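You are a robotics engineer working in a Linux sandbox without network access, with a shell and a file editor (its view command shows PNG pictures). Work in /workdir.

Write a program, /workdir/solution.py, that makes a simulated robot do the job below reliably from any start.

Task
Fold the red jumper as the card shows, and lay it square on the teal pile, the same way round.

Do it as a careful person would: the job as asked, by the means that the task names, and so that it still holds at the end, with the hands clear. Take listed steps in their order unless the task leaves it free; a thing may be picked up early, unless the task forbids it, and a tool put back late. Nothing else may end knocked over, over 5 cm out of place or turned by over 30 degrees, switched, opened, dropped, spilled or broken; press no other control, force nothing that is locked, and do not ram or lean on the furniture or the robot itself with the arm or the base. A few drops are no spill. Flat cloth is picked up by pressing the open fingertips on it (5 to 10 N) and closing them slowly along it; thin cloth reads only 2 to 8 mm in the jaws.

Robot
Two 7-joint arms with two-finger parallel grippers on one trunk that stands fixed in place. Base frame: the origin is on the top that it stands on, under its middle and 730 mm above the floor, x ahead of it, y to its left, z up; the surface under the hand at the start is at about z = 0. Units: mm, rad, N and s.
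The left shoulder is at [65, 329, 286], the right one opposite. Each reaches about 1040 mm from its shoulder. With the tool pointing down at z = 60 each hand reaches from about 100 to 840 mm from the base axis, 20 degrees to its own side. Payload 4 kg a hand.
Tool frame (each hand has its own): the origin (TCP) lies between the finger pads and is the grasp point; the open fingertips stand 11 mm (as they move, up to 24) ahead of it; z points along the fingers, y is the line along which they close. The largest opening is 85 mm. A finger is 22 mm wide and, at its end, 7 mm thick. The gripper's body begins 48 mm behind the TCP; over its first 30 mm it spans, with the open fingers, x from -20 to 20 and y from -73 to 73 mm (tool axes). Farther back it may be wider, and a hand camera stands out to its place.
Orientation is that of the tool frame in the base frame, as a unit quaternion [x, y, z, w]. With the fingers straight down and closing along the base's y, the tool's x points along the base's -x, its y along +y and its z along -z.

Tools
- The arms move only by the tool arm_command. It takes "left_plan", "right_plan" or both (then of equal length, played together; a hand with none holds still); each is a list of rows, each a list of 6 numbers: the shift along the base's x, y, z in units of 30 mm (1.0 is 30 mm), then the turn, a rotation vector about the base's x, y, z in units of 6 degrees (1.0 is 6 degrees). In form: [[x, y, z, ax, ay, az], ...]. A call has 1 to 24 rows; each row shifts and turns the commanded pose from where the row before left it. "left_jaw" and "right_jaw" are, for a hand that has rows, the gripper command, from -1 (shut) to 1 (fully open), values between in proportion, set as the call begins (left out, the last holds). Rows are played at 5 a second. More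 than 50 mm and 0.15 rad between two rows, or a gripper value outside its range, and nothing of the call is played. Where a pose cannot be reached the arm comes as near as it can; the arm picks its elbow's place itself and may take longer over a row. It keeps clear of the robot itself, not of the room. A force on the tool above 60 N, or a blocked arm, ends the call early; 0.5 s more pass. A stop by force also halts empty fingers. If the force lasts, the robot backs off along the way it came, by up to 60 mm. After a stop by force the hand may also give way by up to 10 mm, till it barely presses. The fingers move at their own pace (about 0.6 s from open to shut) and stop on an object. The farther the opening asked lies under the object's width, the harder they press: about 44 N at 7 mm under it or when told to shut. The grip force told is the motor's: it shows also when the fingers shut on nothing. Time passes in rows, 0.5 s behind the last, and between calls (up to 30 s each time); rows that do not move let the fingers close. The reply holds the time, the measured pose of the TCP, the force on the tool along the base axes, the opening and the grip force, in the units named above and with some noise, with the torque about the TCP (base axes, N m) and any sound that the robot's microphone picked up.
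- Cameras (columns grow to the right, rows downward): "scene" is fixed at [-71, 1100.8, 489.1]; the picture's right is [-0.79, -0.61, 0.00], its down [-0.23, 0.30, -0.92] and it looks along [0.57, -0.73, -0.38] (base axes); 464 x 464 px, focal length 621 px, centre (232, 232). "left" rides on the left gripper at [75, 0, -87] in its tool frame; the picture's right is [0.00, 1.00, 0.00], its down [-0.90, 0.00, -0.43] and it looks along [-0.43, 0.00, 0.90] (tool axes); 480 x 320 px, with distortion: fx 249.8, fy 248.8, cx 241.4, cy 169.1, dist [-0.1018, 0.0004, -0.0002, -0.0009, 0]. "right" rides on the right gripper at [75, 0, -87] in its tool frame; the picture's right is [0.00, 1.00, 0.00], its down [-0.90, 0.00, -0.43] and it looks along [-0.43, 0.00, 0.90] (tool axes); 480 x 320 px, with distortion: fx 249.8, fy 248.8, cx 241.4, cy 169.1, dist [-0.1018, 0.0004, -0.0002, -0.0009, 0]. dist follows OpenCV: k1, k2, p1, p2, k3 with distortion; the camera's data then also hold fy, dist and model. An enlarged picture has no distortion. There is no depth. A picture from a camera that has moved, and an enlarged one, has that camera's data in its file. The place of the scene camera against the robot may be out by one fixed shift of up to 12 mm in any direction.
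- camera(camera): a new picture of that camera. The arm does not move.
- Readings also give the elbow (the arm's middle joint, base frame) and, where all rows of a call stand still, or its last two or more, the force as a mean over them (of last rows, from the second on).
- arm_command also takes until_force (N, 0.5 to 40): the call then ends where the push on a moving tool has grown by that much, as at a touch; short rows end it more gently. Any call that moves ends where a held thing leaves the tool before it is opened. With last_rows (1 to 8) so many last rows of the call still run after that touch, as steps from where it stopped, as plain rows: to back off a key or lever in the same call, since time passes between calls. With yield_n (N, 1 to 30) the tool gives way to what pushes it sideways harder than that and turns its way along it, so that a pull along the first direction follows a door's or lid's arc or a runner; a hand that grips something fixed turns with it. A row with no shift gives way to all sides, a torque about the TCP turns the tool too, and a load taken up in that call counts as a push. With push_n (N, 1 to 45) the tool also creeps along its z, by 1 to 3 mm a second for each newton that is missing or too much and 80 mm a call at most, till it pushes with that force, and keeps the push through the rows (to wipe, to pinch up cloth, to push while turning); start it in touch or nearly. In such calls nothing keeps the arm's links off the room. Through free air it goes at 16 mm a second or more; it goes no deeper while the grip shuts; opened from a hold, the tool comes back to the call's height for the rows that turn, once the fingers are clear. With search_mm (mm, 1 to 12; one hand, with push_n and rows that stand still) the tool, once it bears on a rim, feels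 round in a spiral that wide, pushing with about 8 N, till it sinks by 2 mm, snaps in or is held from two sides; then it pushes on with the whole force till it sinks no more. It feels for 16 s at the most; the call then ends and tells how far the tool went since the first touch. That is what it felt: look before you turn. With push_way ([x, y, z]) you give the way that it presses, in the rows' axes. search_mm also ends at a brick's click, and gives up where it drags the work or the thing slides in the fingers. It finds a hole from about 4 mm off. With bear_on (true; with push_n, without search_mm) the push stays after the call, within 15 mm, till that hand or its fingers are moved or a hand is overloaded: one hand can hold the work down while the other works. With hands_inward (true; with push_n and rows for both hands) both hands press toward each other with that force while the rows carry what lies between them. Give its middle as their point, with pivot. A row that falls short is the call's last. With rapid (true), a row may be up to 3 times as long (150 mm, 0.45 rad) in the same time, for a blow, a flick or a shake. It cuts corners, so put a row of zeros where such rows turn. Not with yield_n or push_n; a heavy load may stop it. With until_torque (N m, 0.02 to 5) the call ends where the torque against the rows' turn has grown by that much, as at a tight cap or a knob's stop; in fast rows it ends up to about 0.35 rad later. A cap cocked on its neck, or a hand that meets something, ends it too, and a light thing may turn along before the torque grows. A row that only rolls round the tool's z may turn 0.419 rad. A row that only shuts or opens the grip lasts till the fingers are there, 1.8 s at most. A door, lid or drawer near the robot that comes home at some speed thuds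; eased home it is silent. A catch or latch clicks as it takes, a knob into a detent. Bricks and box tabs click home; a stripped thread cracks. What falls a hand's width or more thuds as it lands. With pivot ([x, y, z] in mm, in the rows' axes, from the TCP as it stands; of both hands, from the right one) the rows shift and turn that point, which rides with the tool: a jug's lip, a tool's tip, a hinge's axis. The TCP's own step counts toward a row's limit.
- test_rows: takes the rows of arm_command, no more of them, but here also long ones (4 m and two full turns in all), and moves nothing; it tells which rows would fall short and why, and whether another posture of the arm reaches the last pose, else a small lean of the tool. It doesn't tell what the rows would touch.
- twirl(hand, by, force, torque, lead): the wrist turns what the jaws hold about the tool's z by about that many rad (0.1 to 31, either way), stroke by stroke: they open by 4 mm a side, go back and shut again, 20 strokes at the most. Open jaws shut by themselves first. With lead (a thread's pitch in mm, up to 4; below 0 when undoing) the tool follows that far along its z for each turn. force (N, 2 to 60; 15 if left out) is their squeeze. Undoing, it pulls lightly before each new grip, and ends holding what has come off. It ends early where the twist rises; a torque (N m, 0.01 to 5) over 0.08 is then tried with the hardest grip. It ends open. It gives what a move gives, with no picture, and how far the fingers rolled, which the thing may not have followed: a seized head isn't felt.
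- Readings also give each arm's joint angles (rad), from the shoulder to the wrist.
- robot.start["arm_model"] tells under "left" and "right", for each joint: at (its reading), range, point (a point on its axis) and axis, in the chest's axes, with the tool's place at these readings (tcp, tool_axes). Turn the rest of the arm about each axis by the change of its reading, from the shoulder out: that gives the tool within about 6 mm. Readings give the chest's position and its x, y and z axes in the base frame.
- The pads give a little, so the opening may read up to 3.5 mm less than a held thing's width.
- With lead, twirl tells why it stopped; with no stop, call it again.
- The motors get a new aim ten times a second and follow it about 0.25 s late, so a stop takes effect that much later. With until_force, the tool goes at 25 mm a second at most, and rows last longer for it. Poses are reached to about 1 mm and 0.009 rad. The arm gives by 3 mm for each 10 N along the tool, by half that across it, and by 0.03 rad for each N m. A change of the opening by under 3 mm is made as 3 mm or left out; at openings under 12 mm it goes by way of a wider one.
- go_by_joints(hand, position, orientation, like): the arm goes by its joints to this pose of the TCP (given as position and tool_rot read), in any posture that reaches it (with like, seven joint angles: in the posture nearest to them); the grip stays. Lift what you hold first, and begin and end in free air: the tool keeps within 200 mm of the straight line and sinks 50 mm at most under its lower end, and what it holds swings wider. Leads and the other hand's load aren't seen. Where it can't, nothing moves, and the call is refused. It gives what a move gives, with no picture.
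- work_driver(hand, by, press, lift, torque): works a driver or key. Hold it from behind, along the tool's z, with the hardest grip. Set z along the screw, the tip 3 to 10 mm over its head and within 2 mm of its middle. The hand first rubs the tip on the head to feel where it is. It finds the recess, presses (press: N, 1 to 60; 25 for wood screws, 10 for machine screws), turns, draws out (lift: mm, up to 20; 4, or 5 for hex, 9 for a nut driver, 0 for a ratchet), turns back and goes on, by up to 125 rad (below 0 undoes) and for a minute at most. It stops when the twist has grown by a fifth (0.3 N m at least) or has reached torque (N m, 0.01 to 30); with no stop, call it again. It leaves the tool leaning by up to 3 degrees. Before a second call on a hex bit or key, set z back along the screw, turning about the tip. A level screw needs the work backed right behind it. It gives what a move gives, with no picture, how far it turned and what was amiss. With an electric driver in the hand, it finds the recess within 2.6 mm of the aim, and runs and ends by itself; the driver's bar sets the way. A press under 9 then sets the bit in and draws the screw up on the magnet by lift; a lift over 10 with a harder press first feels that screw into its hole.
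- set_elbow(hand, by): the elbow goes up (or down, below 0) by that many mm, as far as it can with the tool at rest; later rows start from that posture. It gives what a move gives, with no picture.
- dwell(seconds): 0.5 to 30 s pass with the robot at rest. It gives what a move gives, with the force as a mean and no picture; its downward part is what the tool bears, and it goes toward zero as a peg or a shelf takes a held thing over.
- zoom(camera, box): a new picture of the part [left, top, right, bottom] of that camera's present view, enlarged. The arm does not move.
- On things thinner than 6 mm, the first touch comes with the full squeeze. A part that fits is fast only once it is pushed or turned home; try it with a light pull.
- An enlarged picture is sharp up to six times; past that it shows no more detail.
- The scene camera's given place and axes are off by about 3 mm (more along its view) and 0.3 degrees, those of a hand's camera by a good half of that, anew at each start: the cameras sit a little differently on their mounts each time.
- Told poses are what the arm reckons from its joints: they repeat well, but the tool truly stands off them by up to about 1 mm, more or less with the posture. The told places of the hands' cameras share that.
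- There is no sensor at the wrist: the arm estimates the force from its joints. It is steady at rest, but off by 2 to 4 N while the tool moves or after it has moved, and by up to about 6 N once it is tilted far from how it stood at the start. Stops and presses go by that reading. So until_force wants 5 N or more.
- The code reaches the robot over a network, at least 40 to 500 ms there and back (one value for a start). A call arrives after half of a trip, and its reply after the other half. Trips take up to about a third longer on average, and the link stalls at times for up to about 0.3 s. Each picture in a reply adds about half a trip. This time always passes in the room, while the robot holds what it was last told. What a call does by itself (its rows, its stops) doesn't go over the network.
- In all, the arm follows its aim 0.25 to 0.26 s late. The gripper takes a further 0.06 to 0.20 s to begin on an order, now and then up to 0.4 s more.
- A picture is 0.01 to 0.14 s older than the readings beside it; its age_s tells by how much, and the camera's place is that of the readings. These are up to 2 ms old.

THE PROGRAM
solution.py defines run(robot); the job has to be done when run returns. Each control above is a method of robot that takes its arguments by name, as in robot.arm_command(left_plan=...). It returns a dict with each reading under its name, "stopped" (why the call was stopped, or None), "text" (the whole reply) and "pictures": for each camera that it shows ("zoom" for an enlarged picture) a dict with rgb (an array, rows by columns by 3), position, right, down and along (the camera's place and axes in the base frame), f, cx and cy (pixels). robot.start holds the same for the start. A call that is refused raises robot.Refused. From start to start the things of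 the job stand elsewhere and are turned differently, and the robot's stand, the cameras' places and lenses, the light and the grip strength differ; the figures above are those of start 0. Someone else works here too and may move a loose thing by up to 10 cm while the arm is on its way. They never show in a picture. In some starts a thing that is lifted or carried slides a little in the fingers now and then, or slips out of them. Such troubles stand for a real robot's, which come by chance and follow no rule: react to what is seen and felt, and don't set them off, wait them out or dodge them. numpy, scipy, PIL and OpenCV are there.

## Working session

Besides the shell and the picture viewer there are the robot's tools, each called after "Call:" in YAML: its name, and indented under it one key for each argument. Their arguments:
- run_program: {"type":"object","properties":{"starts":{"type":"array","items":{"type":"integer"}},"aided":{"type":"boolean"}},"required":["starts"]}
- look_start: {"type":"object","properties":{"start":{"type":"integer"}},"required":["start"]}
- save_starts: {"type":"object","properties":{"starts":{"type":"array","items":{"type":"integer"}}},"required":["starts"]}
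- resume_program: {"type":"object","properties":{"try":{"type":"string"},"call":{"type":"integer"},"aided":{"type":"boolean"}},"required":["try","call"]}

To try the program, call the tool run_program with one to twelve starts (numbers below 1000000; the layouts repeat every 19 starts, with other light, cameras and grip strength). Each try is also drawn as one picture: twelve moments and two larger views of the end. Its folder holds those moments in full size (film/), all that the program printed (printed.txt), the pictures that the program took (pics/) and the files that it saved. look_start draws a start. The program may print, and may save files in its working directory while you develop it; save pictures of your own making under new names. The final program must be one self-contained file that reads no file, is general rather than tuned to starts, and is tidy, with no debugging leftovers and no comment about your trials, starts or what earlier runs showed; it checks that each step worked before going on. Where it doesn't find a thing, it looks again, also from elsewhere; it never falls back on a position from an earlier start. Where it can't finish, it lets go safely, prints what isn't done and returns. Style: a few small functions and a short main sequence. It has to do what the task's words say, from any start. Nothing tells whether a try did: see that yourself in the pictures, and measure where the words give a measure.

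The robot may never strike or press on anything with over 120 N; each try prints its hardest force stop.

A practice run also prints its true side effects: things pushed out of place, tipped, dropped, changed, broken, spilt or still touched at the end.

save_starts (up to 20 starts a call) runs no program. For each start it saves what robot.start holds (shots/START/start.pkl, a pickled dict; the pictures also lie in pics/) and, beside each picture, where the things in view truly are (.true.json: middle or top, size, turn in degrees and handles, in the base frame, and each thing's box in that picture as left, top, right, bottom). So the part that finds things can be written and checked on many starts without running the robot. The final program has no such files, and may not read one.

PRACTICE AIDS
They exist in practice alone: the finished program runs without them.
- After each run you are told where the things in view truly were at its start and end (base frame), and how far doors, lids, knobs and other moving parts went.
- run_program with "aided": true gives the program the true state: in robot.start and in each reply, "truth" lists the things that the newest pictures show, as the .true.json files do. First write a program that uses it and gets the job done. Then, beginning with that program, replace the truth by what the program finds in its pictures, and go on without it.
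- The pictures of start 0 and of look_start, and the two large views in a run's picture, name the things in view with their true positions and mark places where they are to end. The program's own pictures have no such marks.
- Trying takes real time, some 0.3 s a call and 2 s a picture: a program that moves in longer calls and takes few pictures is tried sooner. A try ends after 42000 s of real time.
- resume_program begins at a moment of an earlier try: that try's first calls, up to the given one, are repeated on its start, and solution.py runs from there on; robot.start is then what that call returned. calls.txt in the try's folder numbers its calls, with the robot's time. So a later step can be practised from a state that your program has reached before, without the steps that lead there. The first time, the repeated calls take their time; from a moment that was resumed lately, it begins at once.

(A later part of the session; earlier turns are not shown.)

```bash
cd /workdir && cat build.sh && wc -l src/*.py && cat src/a_motion.py
```

```text
#!/bin/sh
cd /workdir; cat src/a_motion.py src/b_vision.py > core.py; cat src/a_motion.py src/b_vision.py src/c_hands.py src/d_steps.py src/z_dev.py src/v.py > solution.py
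  329 src/a_motion.py
  133 src/b_vision.py
   89 src/c_hands.py
  407 src/d_steps.py
    3 src/v.py
   37 src/x_air.py
   27 src/x_elbow.py
   51 src/z_dev.py
 1076 total
"""Folds the red jumper as the card shows and lays it on the teal pile.

Lengths are in mm and angles in degrees. A pose is that of the shut fingertips:
x, y, z, the heading of the hand's camera, and how far the tool points off the
vertical along x and y. On the jumper, u runs from the neck to the hem and v to
the robot's left.
"""
import cv2
import numpy as np
from scipy.spatial.transform import Rotation, Slerp

HANDS = ('left', 'right')
SIDE = {'left': 1, 'right': -1}
OTHER = {'left': 'right', 'right': 'left'}

UPPER_ARM, FOREARM, HAND, TIP = 421, 314, 334, 24
CARD_HALF, CARD_HEIGHT, CARD_SLOPE = 210, 265, 0.5
CARD_TO_WALL, CARD_TO_CORNER, SHELF_DEPTH, SHELF_HEIGHT = 223, 1180, 250, 608
NEAREST, FARTHEST, MOST_BEND = 256, 722, 1.94


class Trouble(Exception):
    """A step did not work."""


# ---------------------------------------------------------------- geometry

def unit(angle):
    return np.array([np.cos(np.radians(angle)), np.sin(np.radians(angle))])


def bearing(vector):
    return np.degrees(np.arctan2(vector[1], vector[0]))


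def wrap(angle, period=360):
    return (angle + period / 2) % period - period / 2


def length(vectors):
    return np.linalg.norm(vectors, axis=-1, keepdims=True)


class Frame:
    """Axes u, v on the table."""

    def __init__(self, origin, angle):
        self.origin, self.angle = np.array(origin, float), angle
        self.u, self.v = unit(angle), unit(angle + 90)

    def at(self, u, v):
        return self.origin + u * self.u + v * self.v

    def local(self, points):
        return (points - self.origin) @ np.array([self.u, self.v]).T


def pose(xy, z, heading, lean=(0, 0)):
    return np.array([*xy, z, heading, *lean], float)


def shifted(p, xy=(0, 0), z=0):
    return p + pose(xy, z, 0)


def rotation(p):
    lean = np.stack([p[..., 5], -p[..., 4], 0 * p[..., 4]], -1)
    turn = Rotation.from_rotvec(p[..., 3:4] * [0, 0, 1], degrees=True)
    return Rotation.from_rotvec(lean, degrees=True) * turn * Rotation.from_quat([1, 0, 0, 0])


def shoulder(hand):
    return np.array([60, 330 * SIDE[hand], 286.0])


def wrist_at(p):
    return p[..., :3] - rotation(p).apply([0, 0, HAND])


def hand_parts(path, wrist):
    """The middles of the gripper's body and of its camera."""
    body = path[:, :3] + (wrist - path[:, :3]) / 3
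    return body, body + 75 * np.c_[unit(path[:, 3]).T, 0 * path[:, 3]]


def drawn_back(width):
    """How far the open fingertips stand behind the shut ones."""
    return np.interp(width, [0, 20, 40, 60, 85], [0, 0.4, 2.1, 5.6, 13])


def elbow_at(hand, wrist, swing):
    """Where the elbow is when it is swung outward by that angle from its highest place."""
    reach = length(wrist - shoulder(hand))
    along = (wrist - shoulder(hand)) / reach
    out = np.cross([0, 0, 1], along)
    out /= length(out)
    foot = (UPPER_ARM ** 2 - FOREARM ** 2 + reach ** 2) / (2 * reach)
    radius = np.sqrt(np.maximum(UPPER_ARM ** 2 - foot ** 2, 1))
    up, aside = unit(swing)
    return shoulder(hand) + foot * along + radius * (up * np.cross(along, out) + aside * SIDE[hand] * out)


def joint_angles(hand, wrist, turn, swing):
    elbow = elbow_at(hand, wrist, swing)
    upper = elbow - shoulder(hand)
    ahead = np.sign(upper[:2] @ (wrist - shoulder(hand))[:2])
    j1, j2 = np.radians(bearing(ahead * upper)), ahead * np.arccos(upper[2] / UPPER_ARM)
    link = Rotation.from_euler('ZY', [j1, j2])
    fore = link.inv().apply(wrist - elbow)
    j3, j4 = np.radians(bearing(fore)), np.arccos(fore[2] / length(fore)[0])
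    link = link * Rotation.from_euler('ZY', [j3, j4])
    j5, j6, j7 = (link.inv() * turn).as_euler('ZYZ')
    k = SIDE[hand]
    return np.array([-k * j1, j2, k * j3, j4, k * j5, j6, k * wrap(j7 - np.pi, 2 * np.pi)])


def drifting(hand, wrists, turns, swing):
    """The swings of the elbow along a path on which the arm moves its joints as little as it can."""
    swings = [swing]
    for i in range(1, len(wrists)):
        before = joint_angles(hand, wrists[i - 1], turns[i - 1], swings[-1])
        same, more = (wrap(joint_angles(hand, wrists[i], turns[i], swings[-1] + a) - before, np.pi) for a in (0, 1))
        swings.append(swings[-1] - np.clip((more - same) @ same / ((more - same) @ (more - same)), -6, 6))
    return np.array(swings)[:, None]


# ---------------------------------------------------------------- moving

class Arms:
    """Moves the hands along paths and keeps wrists and elbows clear of the room."""

    def __init__(self, robot):
        self.robot, self.state = robot, robot.start
        self.card = None
        self.heading, self.sunk = {}, dict.fromkeys(HANDS, 0)
        for hand in HANDS:
            azimuth = bearing(np.array(self.state[hand + '_position']) - shoulder(hand))
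            self.heading[hand] = azimuth - SIDE[hand] * np.degrees(self.state[hand + '_joint angles'][6])

    @property
    def wall(self):
        return self.card[0] + CARD_TO_WALL

    def pose(self, hand):
        tool = Rotation.from_quat(self.state[hand + '_tool_rot'])
        axis = tool.apply([0, 0, 1])
        lean = unit(bearing(axis)) * np.degrees(np.arccos(np.clip(-axis[2], -1, 1)))
        upright = Rotation.from_rotvec([-lean[1], lean[0], 0], degrees=True) * tool
        heading = self.heading[hand] + wrap(bearing(upright.apply([1, 0, 0])) - self.heading[hand])
        return np.array([*(self.state[hand + '_position'] + TIP * axis + self.sunk[hand]), heading, *lean])

    def width(self, hand):
        return self.state[hand + '_width']

    def overlap(self, points, radius):
        """How far, along x, balls at these points reach into the wall, its shelf or the card."""
        x, y, z = (points + [radius, 0, 0]).T
        shelf = np.minimum(x - (self.wall - SHELF_DEPTH), 3 * (z + radius - SHELF_HEIGHT))
        card = np.min([x + radius / 4 - self.card[0] - CARD_SLOPE * np.minimum(z, CARD_HEIGHT),
                       2 * (CARD_HEIGHT + radius - z), 2 * (CARD_HALF + radius - abs(y - self.card[1]))], 0)
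        return np.max([x - self.wall, shelf, card, 0 * x], 0)

    def swing(self, hand):
        """By how much the elbow is swung outward now."""
        elbows = elbow_at(hand, wrist_at(self.pose(hand)), np.arange(-90, 91)[:, None])
        return np.argmin(length(elbows - self.state[hand + '_elbow'])) - 90

    def elbow_overlap(self, hand, wrists, swing):
        """How far, for each place of the wrist, the elbow reaches into the shelf and into the side wall."""
        x, y, z = elbow_at(hand, wrists, swing).T
        gap = np.hypot(np.maximum(self.wall - SHELF_DEPTH - x, 0), np.maximum(SHELF_HEIGHT - z, 0))
        return np.maximum([85 - gap, self.card[1] - CARD_TO_CORNER + 133 - y], 0)

    def elbow_fault(self, hand, wrists, swings, margin):
        return max(self.elbow_overlap(hand, wrists, swings + off).max() for off in (-margin, 0, margin))

    def swing_elbow(self, hand, swing):
        """Lifts or lowers the elbow toward that swing, as far as that goes without passing over the top."""
        wrist, now = wrist_at(self.pose(hand)), self.swing(hand)
        aim = np.sign(now) * max(swing * np.sign(now), 12)
        if abs(aim - now) > 4 and (swing * now > 0 or abs(now) > 12):
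            by = elbow_at(hand, wrist, aim)[2] - elbow_at(hand, wrist, now)[2]
            self.state = self.robot.set_elbow(hand=hand, by=float(by))

    def mind_elbow(self, hand, wrists, turns):
        """Swings the elbow, inward if it can, out of the way of what it would meet along this path."""
        now, p = self.swing(hand), self.pose(hand)
        drift = drifting(hand, wrists, turns, now) - now
        free = (p[2] > 45 and length(p[:3] - self.pose(OTHER[hand])[:3])[0] > 200
                and self.elbow_fault(hand, wrists[:1], 0, 12) < 8)

        def cost(a):
            outward = (a + drift.max() > (-3 if a == now else -9)) * self.elbow_fault(hand, wrists, 10, 12)
            return self.elbow_fault(hand, wrists, a + drift, 4 if a == now else 9) + outward / 4 + abs(a - now) / 15
        swing = min([now] + [a for a in range(-51, 61, 3) if abs(a) > 10 and (free or a * now > 0)], key=cost)
        if swing != now: say('    elbow', hand, now, '->', swing, wrists[-1].round(), 'drift', drift[-1].round())  # dev
        self.swing_elbow(hand, swing)
        if free and abs(self.swing(hand) - swing) > 6:
            self.go_by_joints(hand, p, np.clip(swing, -12, 12))
            self.swing_elbow(hand, swing)

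    def safe_rows(self, hand, wrists, turns):
        """How many rows can be played before the elbow has to be seen to again."""
        drift = drifting(hand, wrists[:7], turns[:7], -30) + 30
        return max([2] + [n for n in range(3, 7) if not self.elbow_fault(hand, wrists[:n + 1], drift[:n + 1] - 30, 6)])

    def wrist_push(self, hand, paths, wrists):
        """The shift that takes the wrist into reach, and it and the camera away from all that they could meet."""
        tips, wrist = paths[hand][:, :3], wrists[hand]
        (body, camera), (other_body, other_camera) = (hand_parts(paths[h], wrists[h]) for h in (hand, OTHER[hand]))
        reach = length(wrist - shoulder(hand))
        push = (wrist - shoulder(hand)) / reach * (np.clip(reach, NEAREST, FARTHEST) - reach)
        forearm = (wrist - elbow_at(hand, wrist, 0)) / FOREARM
        inward, outward = (2 * self.elbow_overlap(hand, wrist, swing)[0] for swing in (-22, 22))
        can_retreat = np.clip((reach[:, 0] - NEAREST - 20) / 40, 0, 1)
        push[:, 0] -= np.max([self.overlap(wrist - back * forearm, room) for back, room in ((0, 68), (80, 52), (160, 56))]
                             + [3 * self.overlap(camera, 26), inward * can_retreat], 0)
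        push[:, 1] -= SIDE[hand] * np.minimum(inward, outward) * (1 - can_retreat)
        for h, part, room in ((hand, 0.4, 130), (OTHER[hand], 0.4, 135), (OTHER[hand], 1, 175)):
            off = (tips + part * (wrist - tips) - shoulder(h)) * [1, 1, 0]
            push[:, :1] += np.maximum(room - length(off), 0) / part
        bend = np.arccos(np.clip((forearm * (tips - wrist)).sum(1, keepdims=True) / HAND, -1, 1))
        push -= forearm * 150 * np.maximum(bend - MOST_BEND, 0)
        for off, room in ((wrist - wrists[OTHER[hand]], 175), (camera - other_body, 88), (body - other_camera, 88)):
            push += off / length(off) * np.maximum(room - length(off), 0) * 88 / room
        return push

    def eased(self, paths):
        """The tool's turns along the paths, leant no more than the wrists need."""
        count = len(next(iter(paths.values())))
        both = {h: paths.get(h, np.tile(self.pose(h), (count, 1))) for h in HANDS}
        wanted = {h: -rotation(both[h]).apply([0, 0, 1]) for h in HANDS}
        wrist = {h: both[h][:, :3] + HAND * wanted[h] for h in HANDS}
        for _ in range(150):
            for h, path in paths.items():
                back = wrist[h] + 0.6 * self.wrist_push(h, both, wrist) - path[:, :3]
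                wrist[h][1:] = (path[:, :3] + HAND * back / length(back))[1:]
        turns = {}
        for h, path in paths.items():
            back = (wrist[h] - path[:, :3]) / HAND
            least = np.c_[np.cross(wanted[h], back), 1 + (wanted[h] * back).sum(1)]
            turns[h] = Rotation.from_quat(least) * rotation(path)
        return turns

    def leant(self, hand, p):
        """The pose, leant across the fingers where that brings it into reach and leaves both tips level."""
        def cost(q):
            reach = length(wrist_at(q) - shoulder(hand))[0]
            return abs(reach - np.clip(reach, NEAREST, FARTHEST)) + 2 * length(q - p)[0]
        return min((p + pose((0, 0), 0, 0, a * unit(p[3])) for a in range(-28, 29)), key=cost)

    def touching(self, goals, width, press):
        """The goals at the height where the lowest fingertip is that far into the table."""
        turns = self.eased({h: np.array([shifted(g, z=-press - g[2])] * 2) for h, g in goals.items()})
        corners = [[x, y * (width / 2 + 7), -drawn_back(width)] for x in (-11, 11) for y in (-1, 1)]
        return {h: pose(g[:2], -press - turns[h][1].apply(corners)[:, 2].min(), g[3], g[4:]) for h, g in goals.items()}

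    def rows(self, goals, step, turn):
        """Places and turns of the tool, one for each row, through the goals."""
        knots = len(next(iter(goals.values())))
        fine = np.linspace(0, knots, 24 * knots + 1)
        paths = {h: np.array([np.interp(fine, range(knots + 1), c) for c in np.vstack([self.pose(h), g]).T]).T
                 for h, g in goals.items()}
        for h, path in paths.items():
            out = path[1:, :3] - shoulder(h)
            path[1:, :2] -= (out / length(out) * np.maximum(length(out) - (FARTHEST + HAND - 6), 0))[:, :2]
        turns = self.eased(paths)
        places = {h: paths[h][:, :3] - turns[h].apply([0, 0, TIP]) for h in paths}
        cost = [length(np.diff(places[h], axis=0))[:, 0] / step for h in paths]
        cost += [np.degrees((turns[h][1:] * turns[h][:-1].inv()).magnitude()) / turn for h in paths]
        clock = np.r_[0, np.cumsum(np.max(cost, 0) + 1e-6)]
        stops = clock[::24]
        ticks = np.concatenate([[0]] + [np.linspace(a, b, int(np.ceil(b - a)) + 1)[1:] for a, b in zip(stops, stops[1:])])
        return {h: (np.array([np.interp(ticks, clock, c) for c in places[h].T]).T,
                    Slerp(clock, turns[h])(np.minimum(ticks, clock[-1]))) for h in paths}

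    def move(self, goals, jaw=None, step=48, turn=8, pressing=False):
        """Takes each hand in goals through its pose or list of poses, both in step."""
        goals = {h: np.reshape(g, (-1, 6)) for h, g in goals.items()}
        rows = self.rows(goals, step, turn)
        count = len(next(iter(rows.values()))[0]) - 1
        wrists = {h: places - turns.apply([0, 0, HAND - TIP]) for h, (places, turns) in rows.items()}
        tight = [h for h in rows if any(self.elbow_fault(h, wrists[h], a, 12) for a in (10, self.swing(h)))]
        last = 0
        while last < count:
            call, first = {}, last
            size = min([24] + [self.safe_rows(h, wrists[h][first:], rows[h][1][first:]) for h in tight])
            last = first + -((first - count) // -((first - count) // size))
            for h in tight:
                self.mind_elbow(h, wrists[h][first:last + 3], rows[h][1][first:last + 3])
            for h, (places, turns) in rows.items():
                spins = (turns[first + 1:last + 1] * turns[first:last].inv()).as_rotvec(degrees=True)
                call[h + '_plan'] = np.c_[np.diff(places[first:last + 1], axis=0) / 30, spins / 6].tolist()
                if jaw is not None:
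                    call[h + '_jaw'] = jaw / 42.5 - 1
            self.state = self.robot.arm_command(**call)
            for h, (places, turns) in rows.items():
                self.sunk[h] = (places[last] - self.state[h + '_position']) * (pressing and not self.state['stopped'])
                for aim in turns[first + 1:last + 1].apply([1, 0, 0]):
                    self.heading[h] += wrap(bearing(aim) - self.heading[h])
            miss = max(length(places[last] - self.state[h + '_position'])[0] for h, (places, _) in rows.items())
            if miss > 30:
                raise Trouble(f"a move ended {miss:.0f} mm short ({self.state['stopped'] or 'out of reach'})")

    def hold(self, hands, jaw):
        self.move({h: self.pose(h) for h in hands}, jaw)

    def go_by_joints(self, hand, p, swing):
        try:
            self.state = self.robot.go_by_joints(hand=hand, position=self.state[hand + '_position'],
                                                 orientation=rotation(p).as_quat().tolist(),
                                                 like=joint_angles(hand, wrist_at(p), rotation(p), swing).tolist())
            self.heading[hand] = p[3]
        except self.robot.Refused:
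            return

    def unwind(self, hand, heading=None):
        """Brings a free arm into its plain posture, elbow up as far as there is room, and turns the hand."""
        p = self.pose(hand)
        p[3] = p[3] if heading is None else heading
        swing = min(range(0, -37, -3), key=lambda a: self.elbow_fault(hand, wrist_at(p)[None], a, 9))
        self.swing_elbow(hand, swing)
        if abs(joint_angles(hand, wrist_at(p), rotation(p), swing) - self.state[hand + '_joint angles']).max() > 0.45:
            self.go_by_joints(hand, p, swing)
        if abs(self.heading[hand] - p[3]) > 30:
            self.move({hand: p})

    def picture(self, camera):
        return self.robot.camera(camera=camera)['pictures'][camera]
```

```bash
cd /workdir && cat src/b_vision.py
```

```text
# ---------------------------------------------------------------- seeing

RED, TEAL, PILE_HEIGHT = 0.17, -0.08, 51
BODY_LENGTH, SHOULDER_OUT = 355, 152
FOLD_AT_SHOULDER, FOLD_AT_HEM, ALL_LAYERS = 94, 76, 4.8
GRID = np.stack(np.meshgrid(np.arange(0, 780, 2.0), np.arange(-640, 900, 2.0), indexing='ij'), -1)


def project(picture, points):
    off = points - np.array(picture['position'])
    depth = np.maximum(off @ picture['along'], 1e-3)
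    x, y = off @ picture['right'] / depth, off @ picture['down'] / depth
    k1, k2, p1, p2, k3 = picture.get('dist', np.zeros(5))
    r = np.minimum(x * x + y * y, 2.5)
    gain = 1 + r * (k1 + r * (k2 + r * k3))
    x, y = x * gain + 2 * p1 * x * y + p2 * (r + 2 * x * x), y * gain + p1 * (r + 2 * y * y) + 2 * p2 * x * y
    return picture['cx'] + picture['f'] * x, picture['cy'] + picture.get('fy', picture['f']) * y


def redness(picture):
    """Above zero on red cloth and below it on teal, whatever the light."""
    rgb = cv2.GaussianBlur(picture['rgb'].astype(np.float32), (0, 0), 0.7)
    rgb *= 150 / np.percentile(rgb[:190].reshape(-1, 3), 60, axis=0)
    return (rgb[..., 0] - rgb[..., 1]) / (rgb.sum(-1) + 25)


def sample(picture, image, xy, z):
    """The image's values at a grid of places; 0 where they are out of view."""
    points = np.dstack([xy, np.broadcast_to(z, xy.shape[:2])])
    column, row = (a.astype(np.float32) for a in project(picture, points))
    return cv2.remap(image, column, row, cv2.INTER_LINEAR)


def largest_patch(mask, gap=3, link=1):
    """The table points of the largest part of a mask on GRID, its gaps filled and near pieces counted in."""
    mask = cv2.morphologyEx(mask.astype(np.uint8), cv2.MORPH_CLOSE, np.ones((gap, gap), np.uint8))
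    mask = cv2.medianBlur(mask, 3)
    count, labels, stats, _ = cv2.connectedComponentsWithStats(cv2.dilate(mask, np.ones((link, link), np.uint8)))
    return GRID[labels * mask == 1 + np.argmax(stats[1:, 4])] if count > 1 else np.empty((0, 2))


def find_card(picture, near=None):
    """The middle of the card's foot, from its four red figures; None if they don't show."""
    feet = GRID[120::2, 320::2]
    figures = [(y, z) for y in (-108, -92, 92, 108) for z in (93, 113, 180, 215)]
    blanks = [(y, z) for y in (-160, -45, 0, 45, 160) for z in (103, 160)] + [(y, z) for y in (-100, 100) for z in (60, 143)]
    red = np.clip(redness(picture) / 0.12, 0, 1).astype(np.float32)
    on, off = (np.mean([sample(picture, red, feet + [CARD_SLOPE * z, y], z) for y, z in spots], 0)
               for spots in (figures, blanks))
    score = cv2.GaussianBlur(on - off, (0, 0), 1.5)
    if near is not None:
        score[length(feet - near)[..., 0] > 115] = 0
    return feet[np.unravel_index(np.argmax(score), score.shape)] if score.max() > 0.25 else None


def find_pile(picture):
    """The frame of the teal pile seen from above, u toward its collar; None if it is not all in view."""
    red = sample(picture, redness(picture), GRID, PILE_HEIGHT - 6)
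    teal = largest_patch(red < TEAL, 15)
    if len(teal) < 100:
        return None
    centre, size, angle = cv2.minAreaRect(teal.astype(np.float32))
    if not 165 < min(size) <= max(size) < 225:
        return None
    frames = [Frame(centre, wrap(angle + turn + 2)) for turn in (0, 90, 180, 270)]
    inside = (abs(frames[0].local(GRID)) < 72).all(-1)
    band = GRID[inside & (red > 0.4 * np.median(red[inside]))]
    return min(frames, key=lambda f: f.local(band)[:, 0].mean() + f.local(band)[:, 0].std())


def find_band(picture, pile):
    """How far along the pile the upper line of the red jumper's band lies, and how it is turned."""
    red, local = sample(picture, redness(picture), GRID, 78), pile.local(GRID)
    collar = edge(pile.local(largest_patch(red > RED, 15)), 0, 1, -60, 60)
    inside = (abs(local[..., 1]) < 60) & (abs(local[..., 0] - collar + 85) < 45)
    band = local[inside & (red < 0.6 * np.median(red[inside]))]
    left, right = edge(band, 0, 1, 16, 56), edge(band, 0, 1, -56, -16)
    return (left + right) / 2, bearing([72, right - left])


def find_tip(points, direction):
    """The middle of the cloth's outermost tip in that direction."""
    if not len(points):
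        raise Trouble('the red jumper is out of view')
    tip = points[np.argmax(points @ unit(direction))]
    return points[length(points - tip)[:, 0] < 40].mean(0)


def edge(points, axis, sign, low, high):
    """The cloth's usual outer limit along one axis, between two values of the other."""
    across = points[:, 1 - axis]
    strips = [points[(across >= a) & (across < a + 4), axis] for a in np.arange(low, high, 4)]
    limits = [(sign * strip).max() for strip in strips if len(strip)]
    if not limits:
        raise Trouble('the jumper does not lie as it should')
    return sign * (np.median(limits) + 0.7)


def sides(points, u):
    """The left and the right edge of the jumper's body at u."""
    body = points[abs(points[:, 1]) < 185]
    return np.array([edge(body, 1, k, u - 8, u + 8) for k in (1, -1)])


def find_body(points):
    """The frame of the spread jumper, from its hem and its sides."""
    if len(points) < 1000:
        raise Trouble('the red jumper is out of view')
    body = Frame((0, np.median(points[points[:, 0] > points[:, 0].max() - 100, 1])), 0)
    back = np.array([-150, -120, -90, -60, -30])
    for _ in range(3):
        local = body.local(points)
        hem = edge(local, 0, 1, -70, 70)
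        slope, v = np.polyfit(back, [sides(local, hem + b).mean() for b in back], 1)
        skew = (edge(local, 0, 1, v - 95, v - 35) - edge(local, 0, 1, v + 35, v + 95)) / 130
        angle = body.angle + bearing([1, 0.6 * slope + 0.4 * skew])
        body = Frame(body.at(hem, v) - BODY_LENGTH * unit(angle), angle)
    return body


def find_cuff(points, k):
    """The middle of the end of the sleeve that lies out to side k, and the sleeve's direction."""
    root = np.array([96, 40 * k])
    sleeve = points[k * points[:, 1] > max(FOLD_AT_SHOULDER + 15, (k * points[:, 1]).max() - 70)] - root
    if len(sleeve) < 20:
        raise Trouble('the cuff was not found')
    end = sleeve[length(sleeve)[:, 0] > length(sleeve).max() - 45]
    along = end @ unit(bearing(end.mean(0)))
    reach = np.percentile(along, 97)
    direction = bearing(end[along > reach - 22].mean(0))
    return root + reach * unit(direction), direction
```

```bash
cd /workdir && cat src/c_hands.py
```

```text
# ---------------------------------------------------------------- handling and looking

def arc(start, end, rise, count=6):
    """Poses over an arch from one pose to another."""
    part = np.linspace(0, np.pi, count + 1)[1:, None]
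    return start + (end - start) * (1 - np.cos(part)) / 2 + np.sin(part) * pose((0, 0), rise, 0)


def pinch(arms, grips, width, inward=(0, 0), press=0.5):
    """Presses the open fingertips on the cloth and shuts them, the outer one sliding inward to the grip."""
    slide = np.array(inward) * width / 2
    if any(arms.overlap(g[:3], 40) for g in grips.values()):
        raise Trouble('the jumper lies too near to the wall or the card')
    for again in range(3):
        grips = {h: arms.leant(h, shifted(g, again * 3 * np.array(inward))) for h, g in grips.items()}
        down = arms.touching({h: shifted(g, -slide) for h, g in grips.items()}, width, press + again)
        arms.move({h: [shifted(g, z=np.clip(arms.pose(h)[2], 60, 150)), shifted(g, z=50)] for h, g in down.items()}, jaw=width)
        arms.move(down, step=25, pressing=True)
        log(arms, 'down')  # dev
        arms.move({h: [g, g] for h, g in arms.touching(grips, 0, press + again).items()}, jaw=0, step=20, pressing=True)
        log(arms, 'shut')  # dev
        grips = {h: g for h, g in grips.items() if arms.width(h) < 1.2}
        if not grips:
            return
        arms.hold(grips, width)
        arms.move({h: shifted(arms.pose(h), z=60) for h in grips})
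    raise Trouble('the fingers did not catch the cloth')


def check_held(arms, hands):
    if any(arms.width(h) < 0.7 for h in hands):
        raise Trouble('the jumper slipped out of the fingers')


def let_go(arms, hands, way, width=26):
    """Opens the fingers, strokes the edge flat along that way and lifts them."""
    log(arms, 'laid')  # dev
    arms.hold(hands, width)
    arms.move({h: [shifted(arms.pose(h), way, 9), shifted(arms.pose(h), way, 75)] for h in hands})


def put_down(arms):
    """Lowers whatever the hands hold, opens them and lifts them clear."""
    holding = [h for h in HANDS if 0.7 < arms.width(h) < 20]
    for goal, hands, jaw in ((lambda p: shifted(p, z=min(100 - p[2], 0)), holding, None), (lambda p: p, HANDS, 40),
                             (lambda p: shifted(p, (-15, 0), max(170 - p[2], 0)), HANDS, 40)):
        try:
            if hands:
                arms.move({h: goal(arms.pose(h)) for h in hands}, jaw)
        except Trouble:
            continue


def aside(arms, hand, y):
    """A pose where the hand waits on its own side of the line y."""
    return pose((arms.wall - 360, y + 330 * SIDE[hand]), 220, 45 * SIDE[hand])


def outward(hand, xy):
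    """The heading that puts the camera on the hand's own side, as far as its wrist turns."""
    k = SIDE[hand]
    return k * min(90, 138 + k * bearing(xy - shoulder(hand)[:2]))


def look(arms, y, level=8):
    """The table points that the jumper covers, each half seen by the hand above it."""
    ways = {}
    for h, k in SIDE.items():
        p, xy = arms.pose(h), np.array([min(arms.wall - 360, 350), y + 130 * k])
        back = (np.clip(p[0], xy[0] - 60, xy[0] + 40), y + k * max(k * (p[1] - y), 130))
        ways[h] = [shifted(p, z=max(100 - p[2], 0)), pose(back, max(p[2], 170), outward(h, xy)),
                   pose(xy, 380, outward(h, xy), (0, 6 * k))]
    for part in (slice(2), 2):
        arms.move({h: way[part] for h, way in ways.items()}, jaw=40)
        for h in HANDS:
            arms.unwind(h)
    log(arms, 'look')  # dev
    left, right = (sample(p, redness(p), GRID, level) for p in map(arms.picture, HANDS))
    show_truth(arms)  # dev
    arms.move({h: shifted(arms.pose(h), z=-210) for h in HANDS})
    return largest_patch(np.where(GRID[..., 1] > y, left, right) > RED)


def look_down(arms, xy):
    """A picture from straight above that place, taken with the left hand leant clear of the shelf."""
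    arms.move({'left': pose(xy + [38, -50], 300, 90, (20, 12))})
    return arms.picture('left')
```

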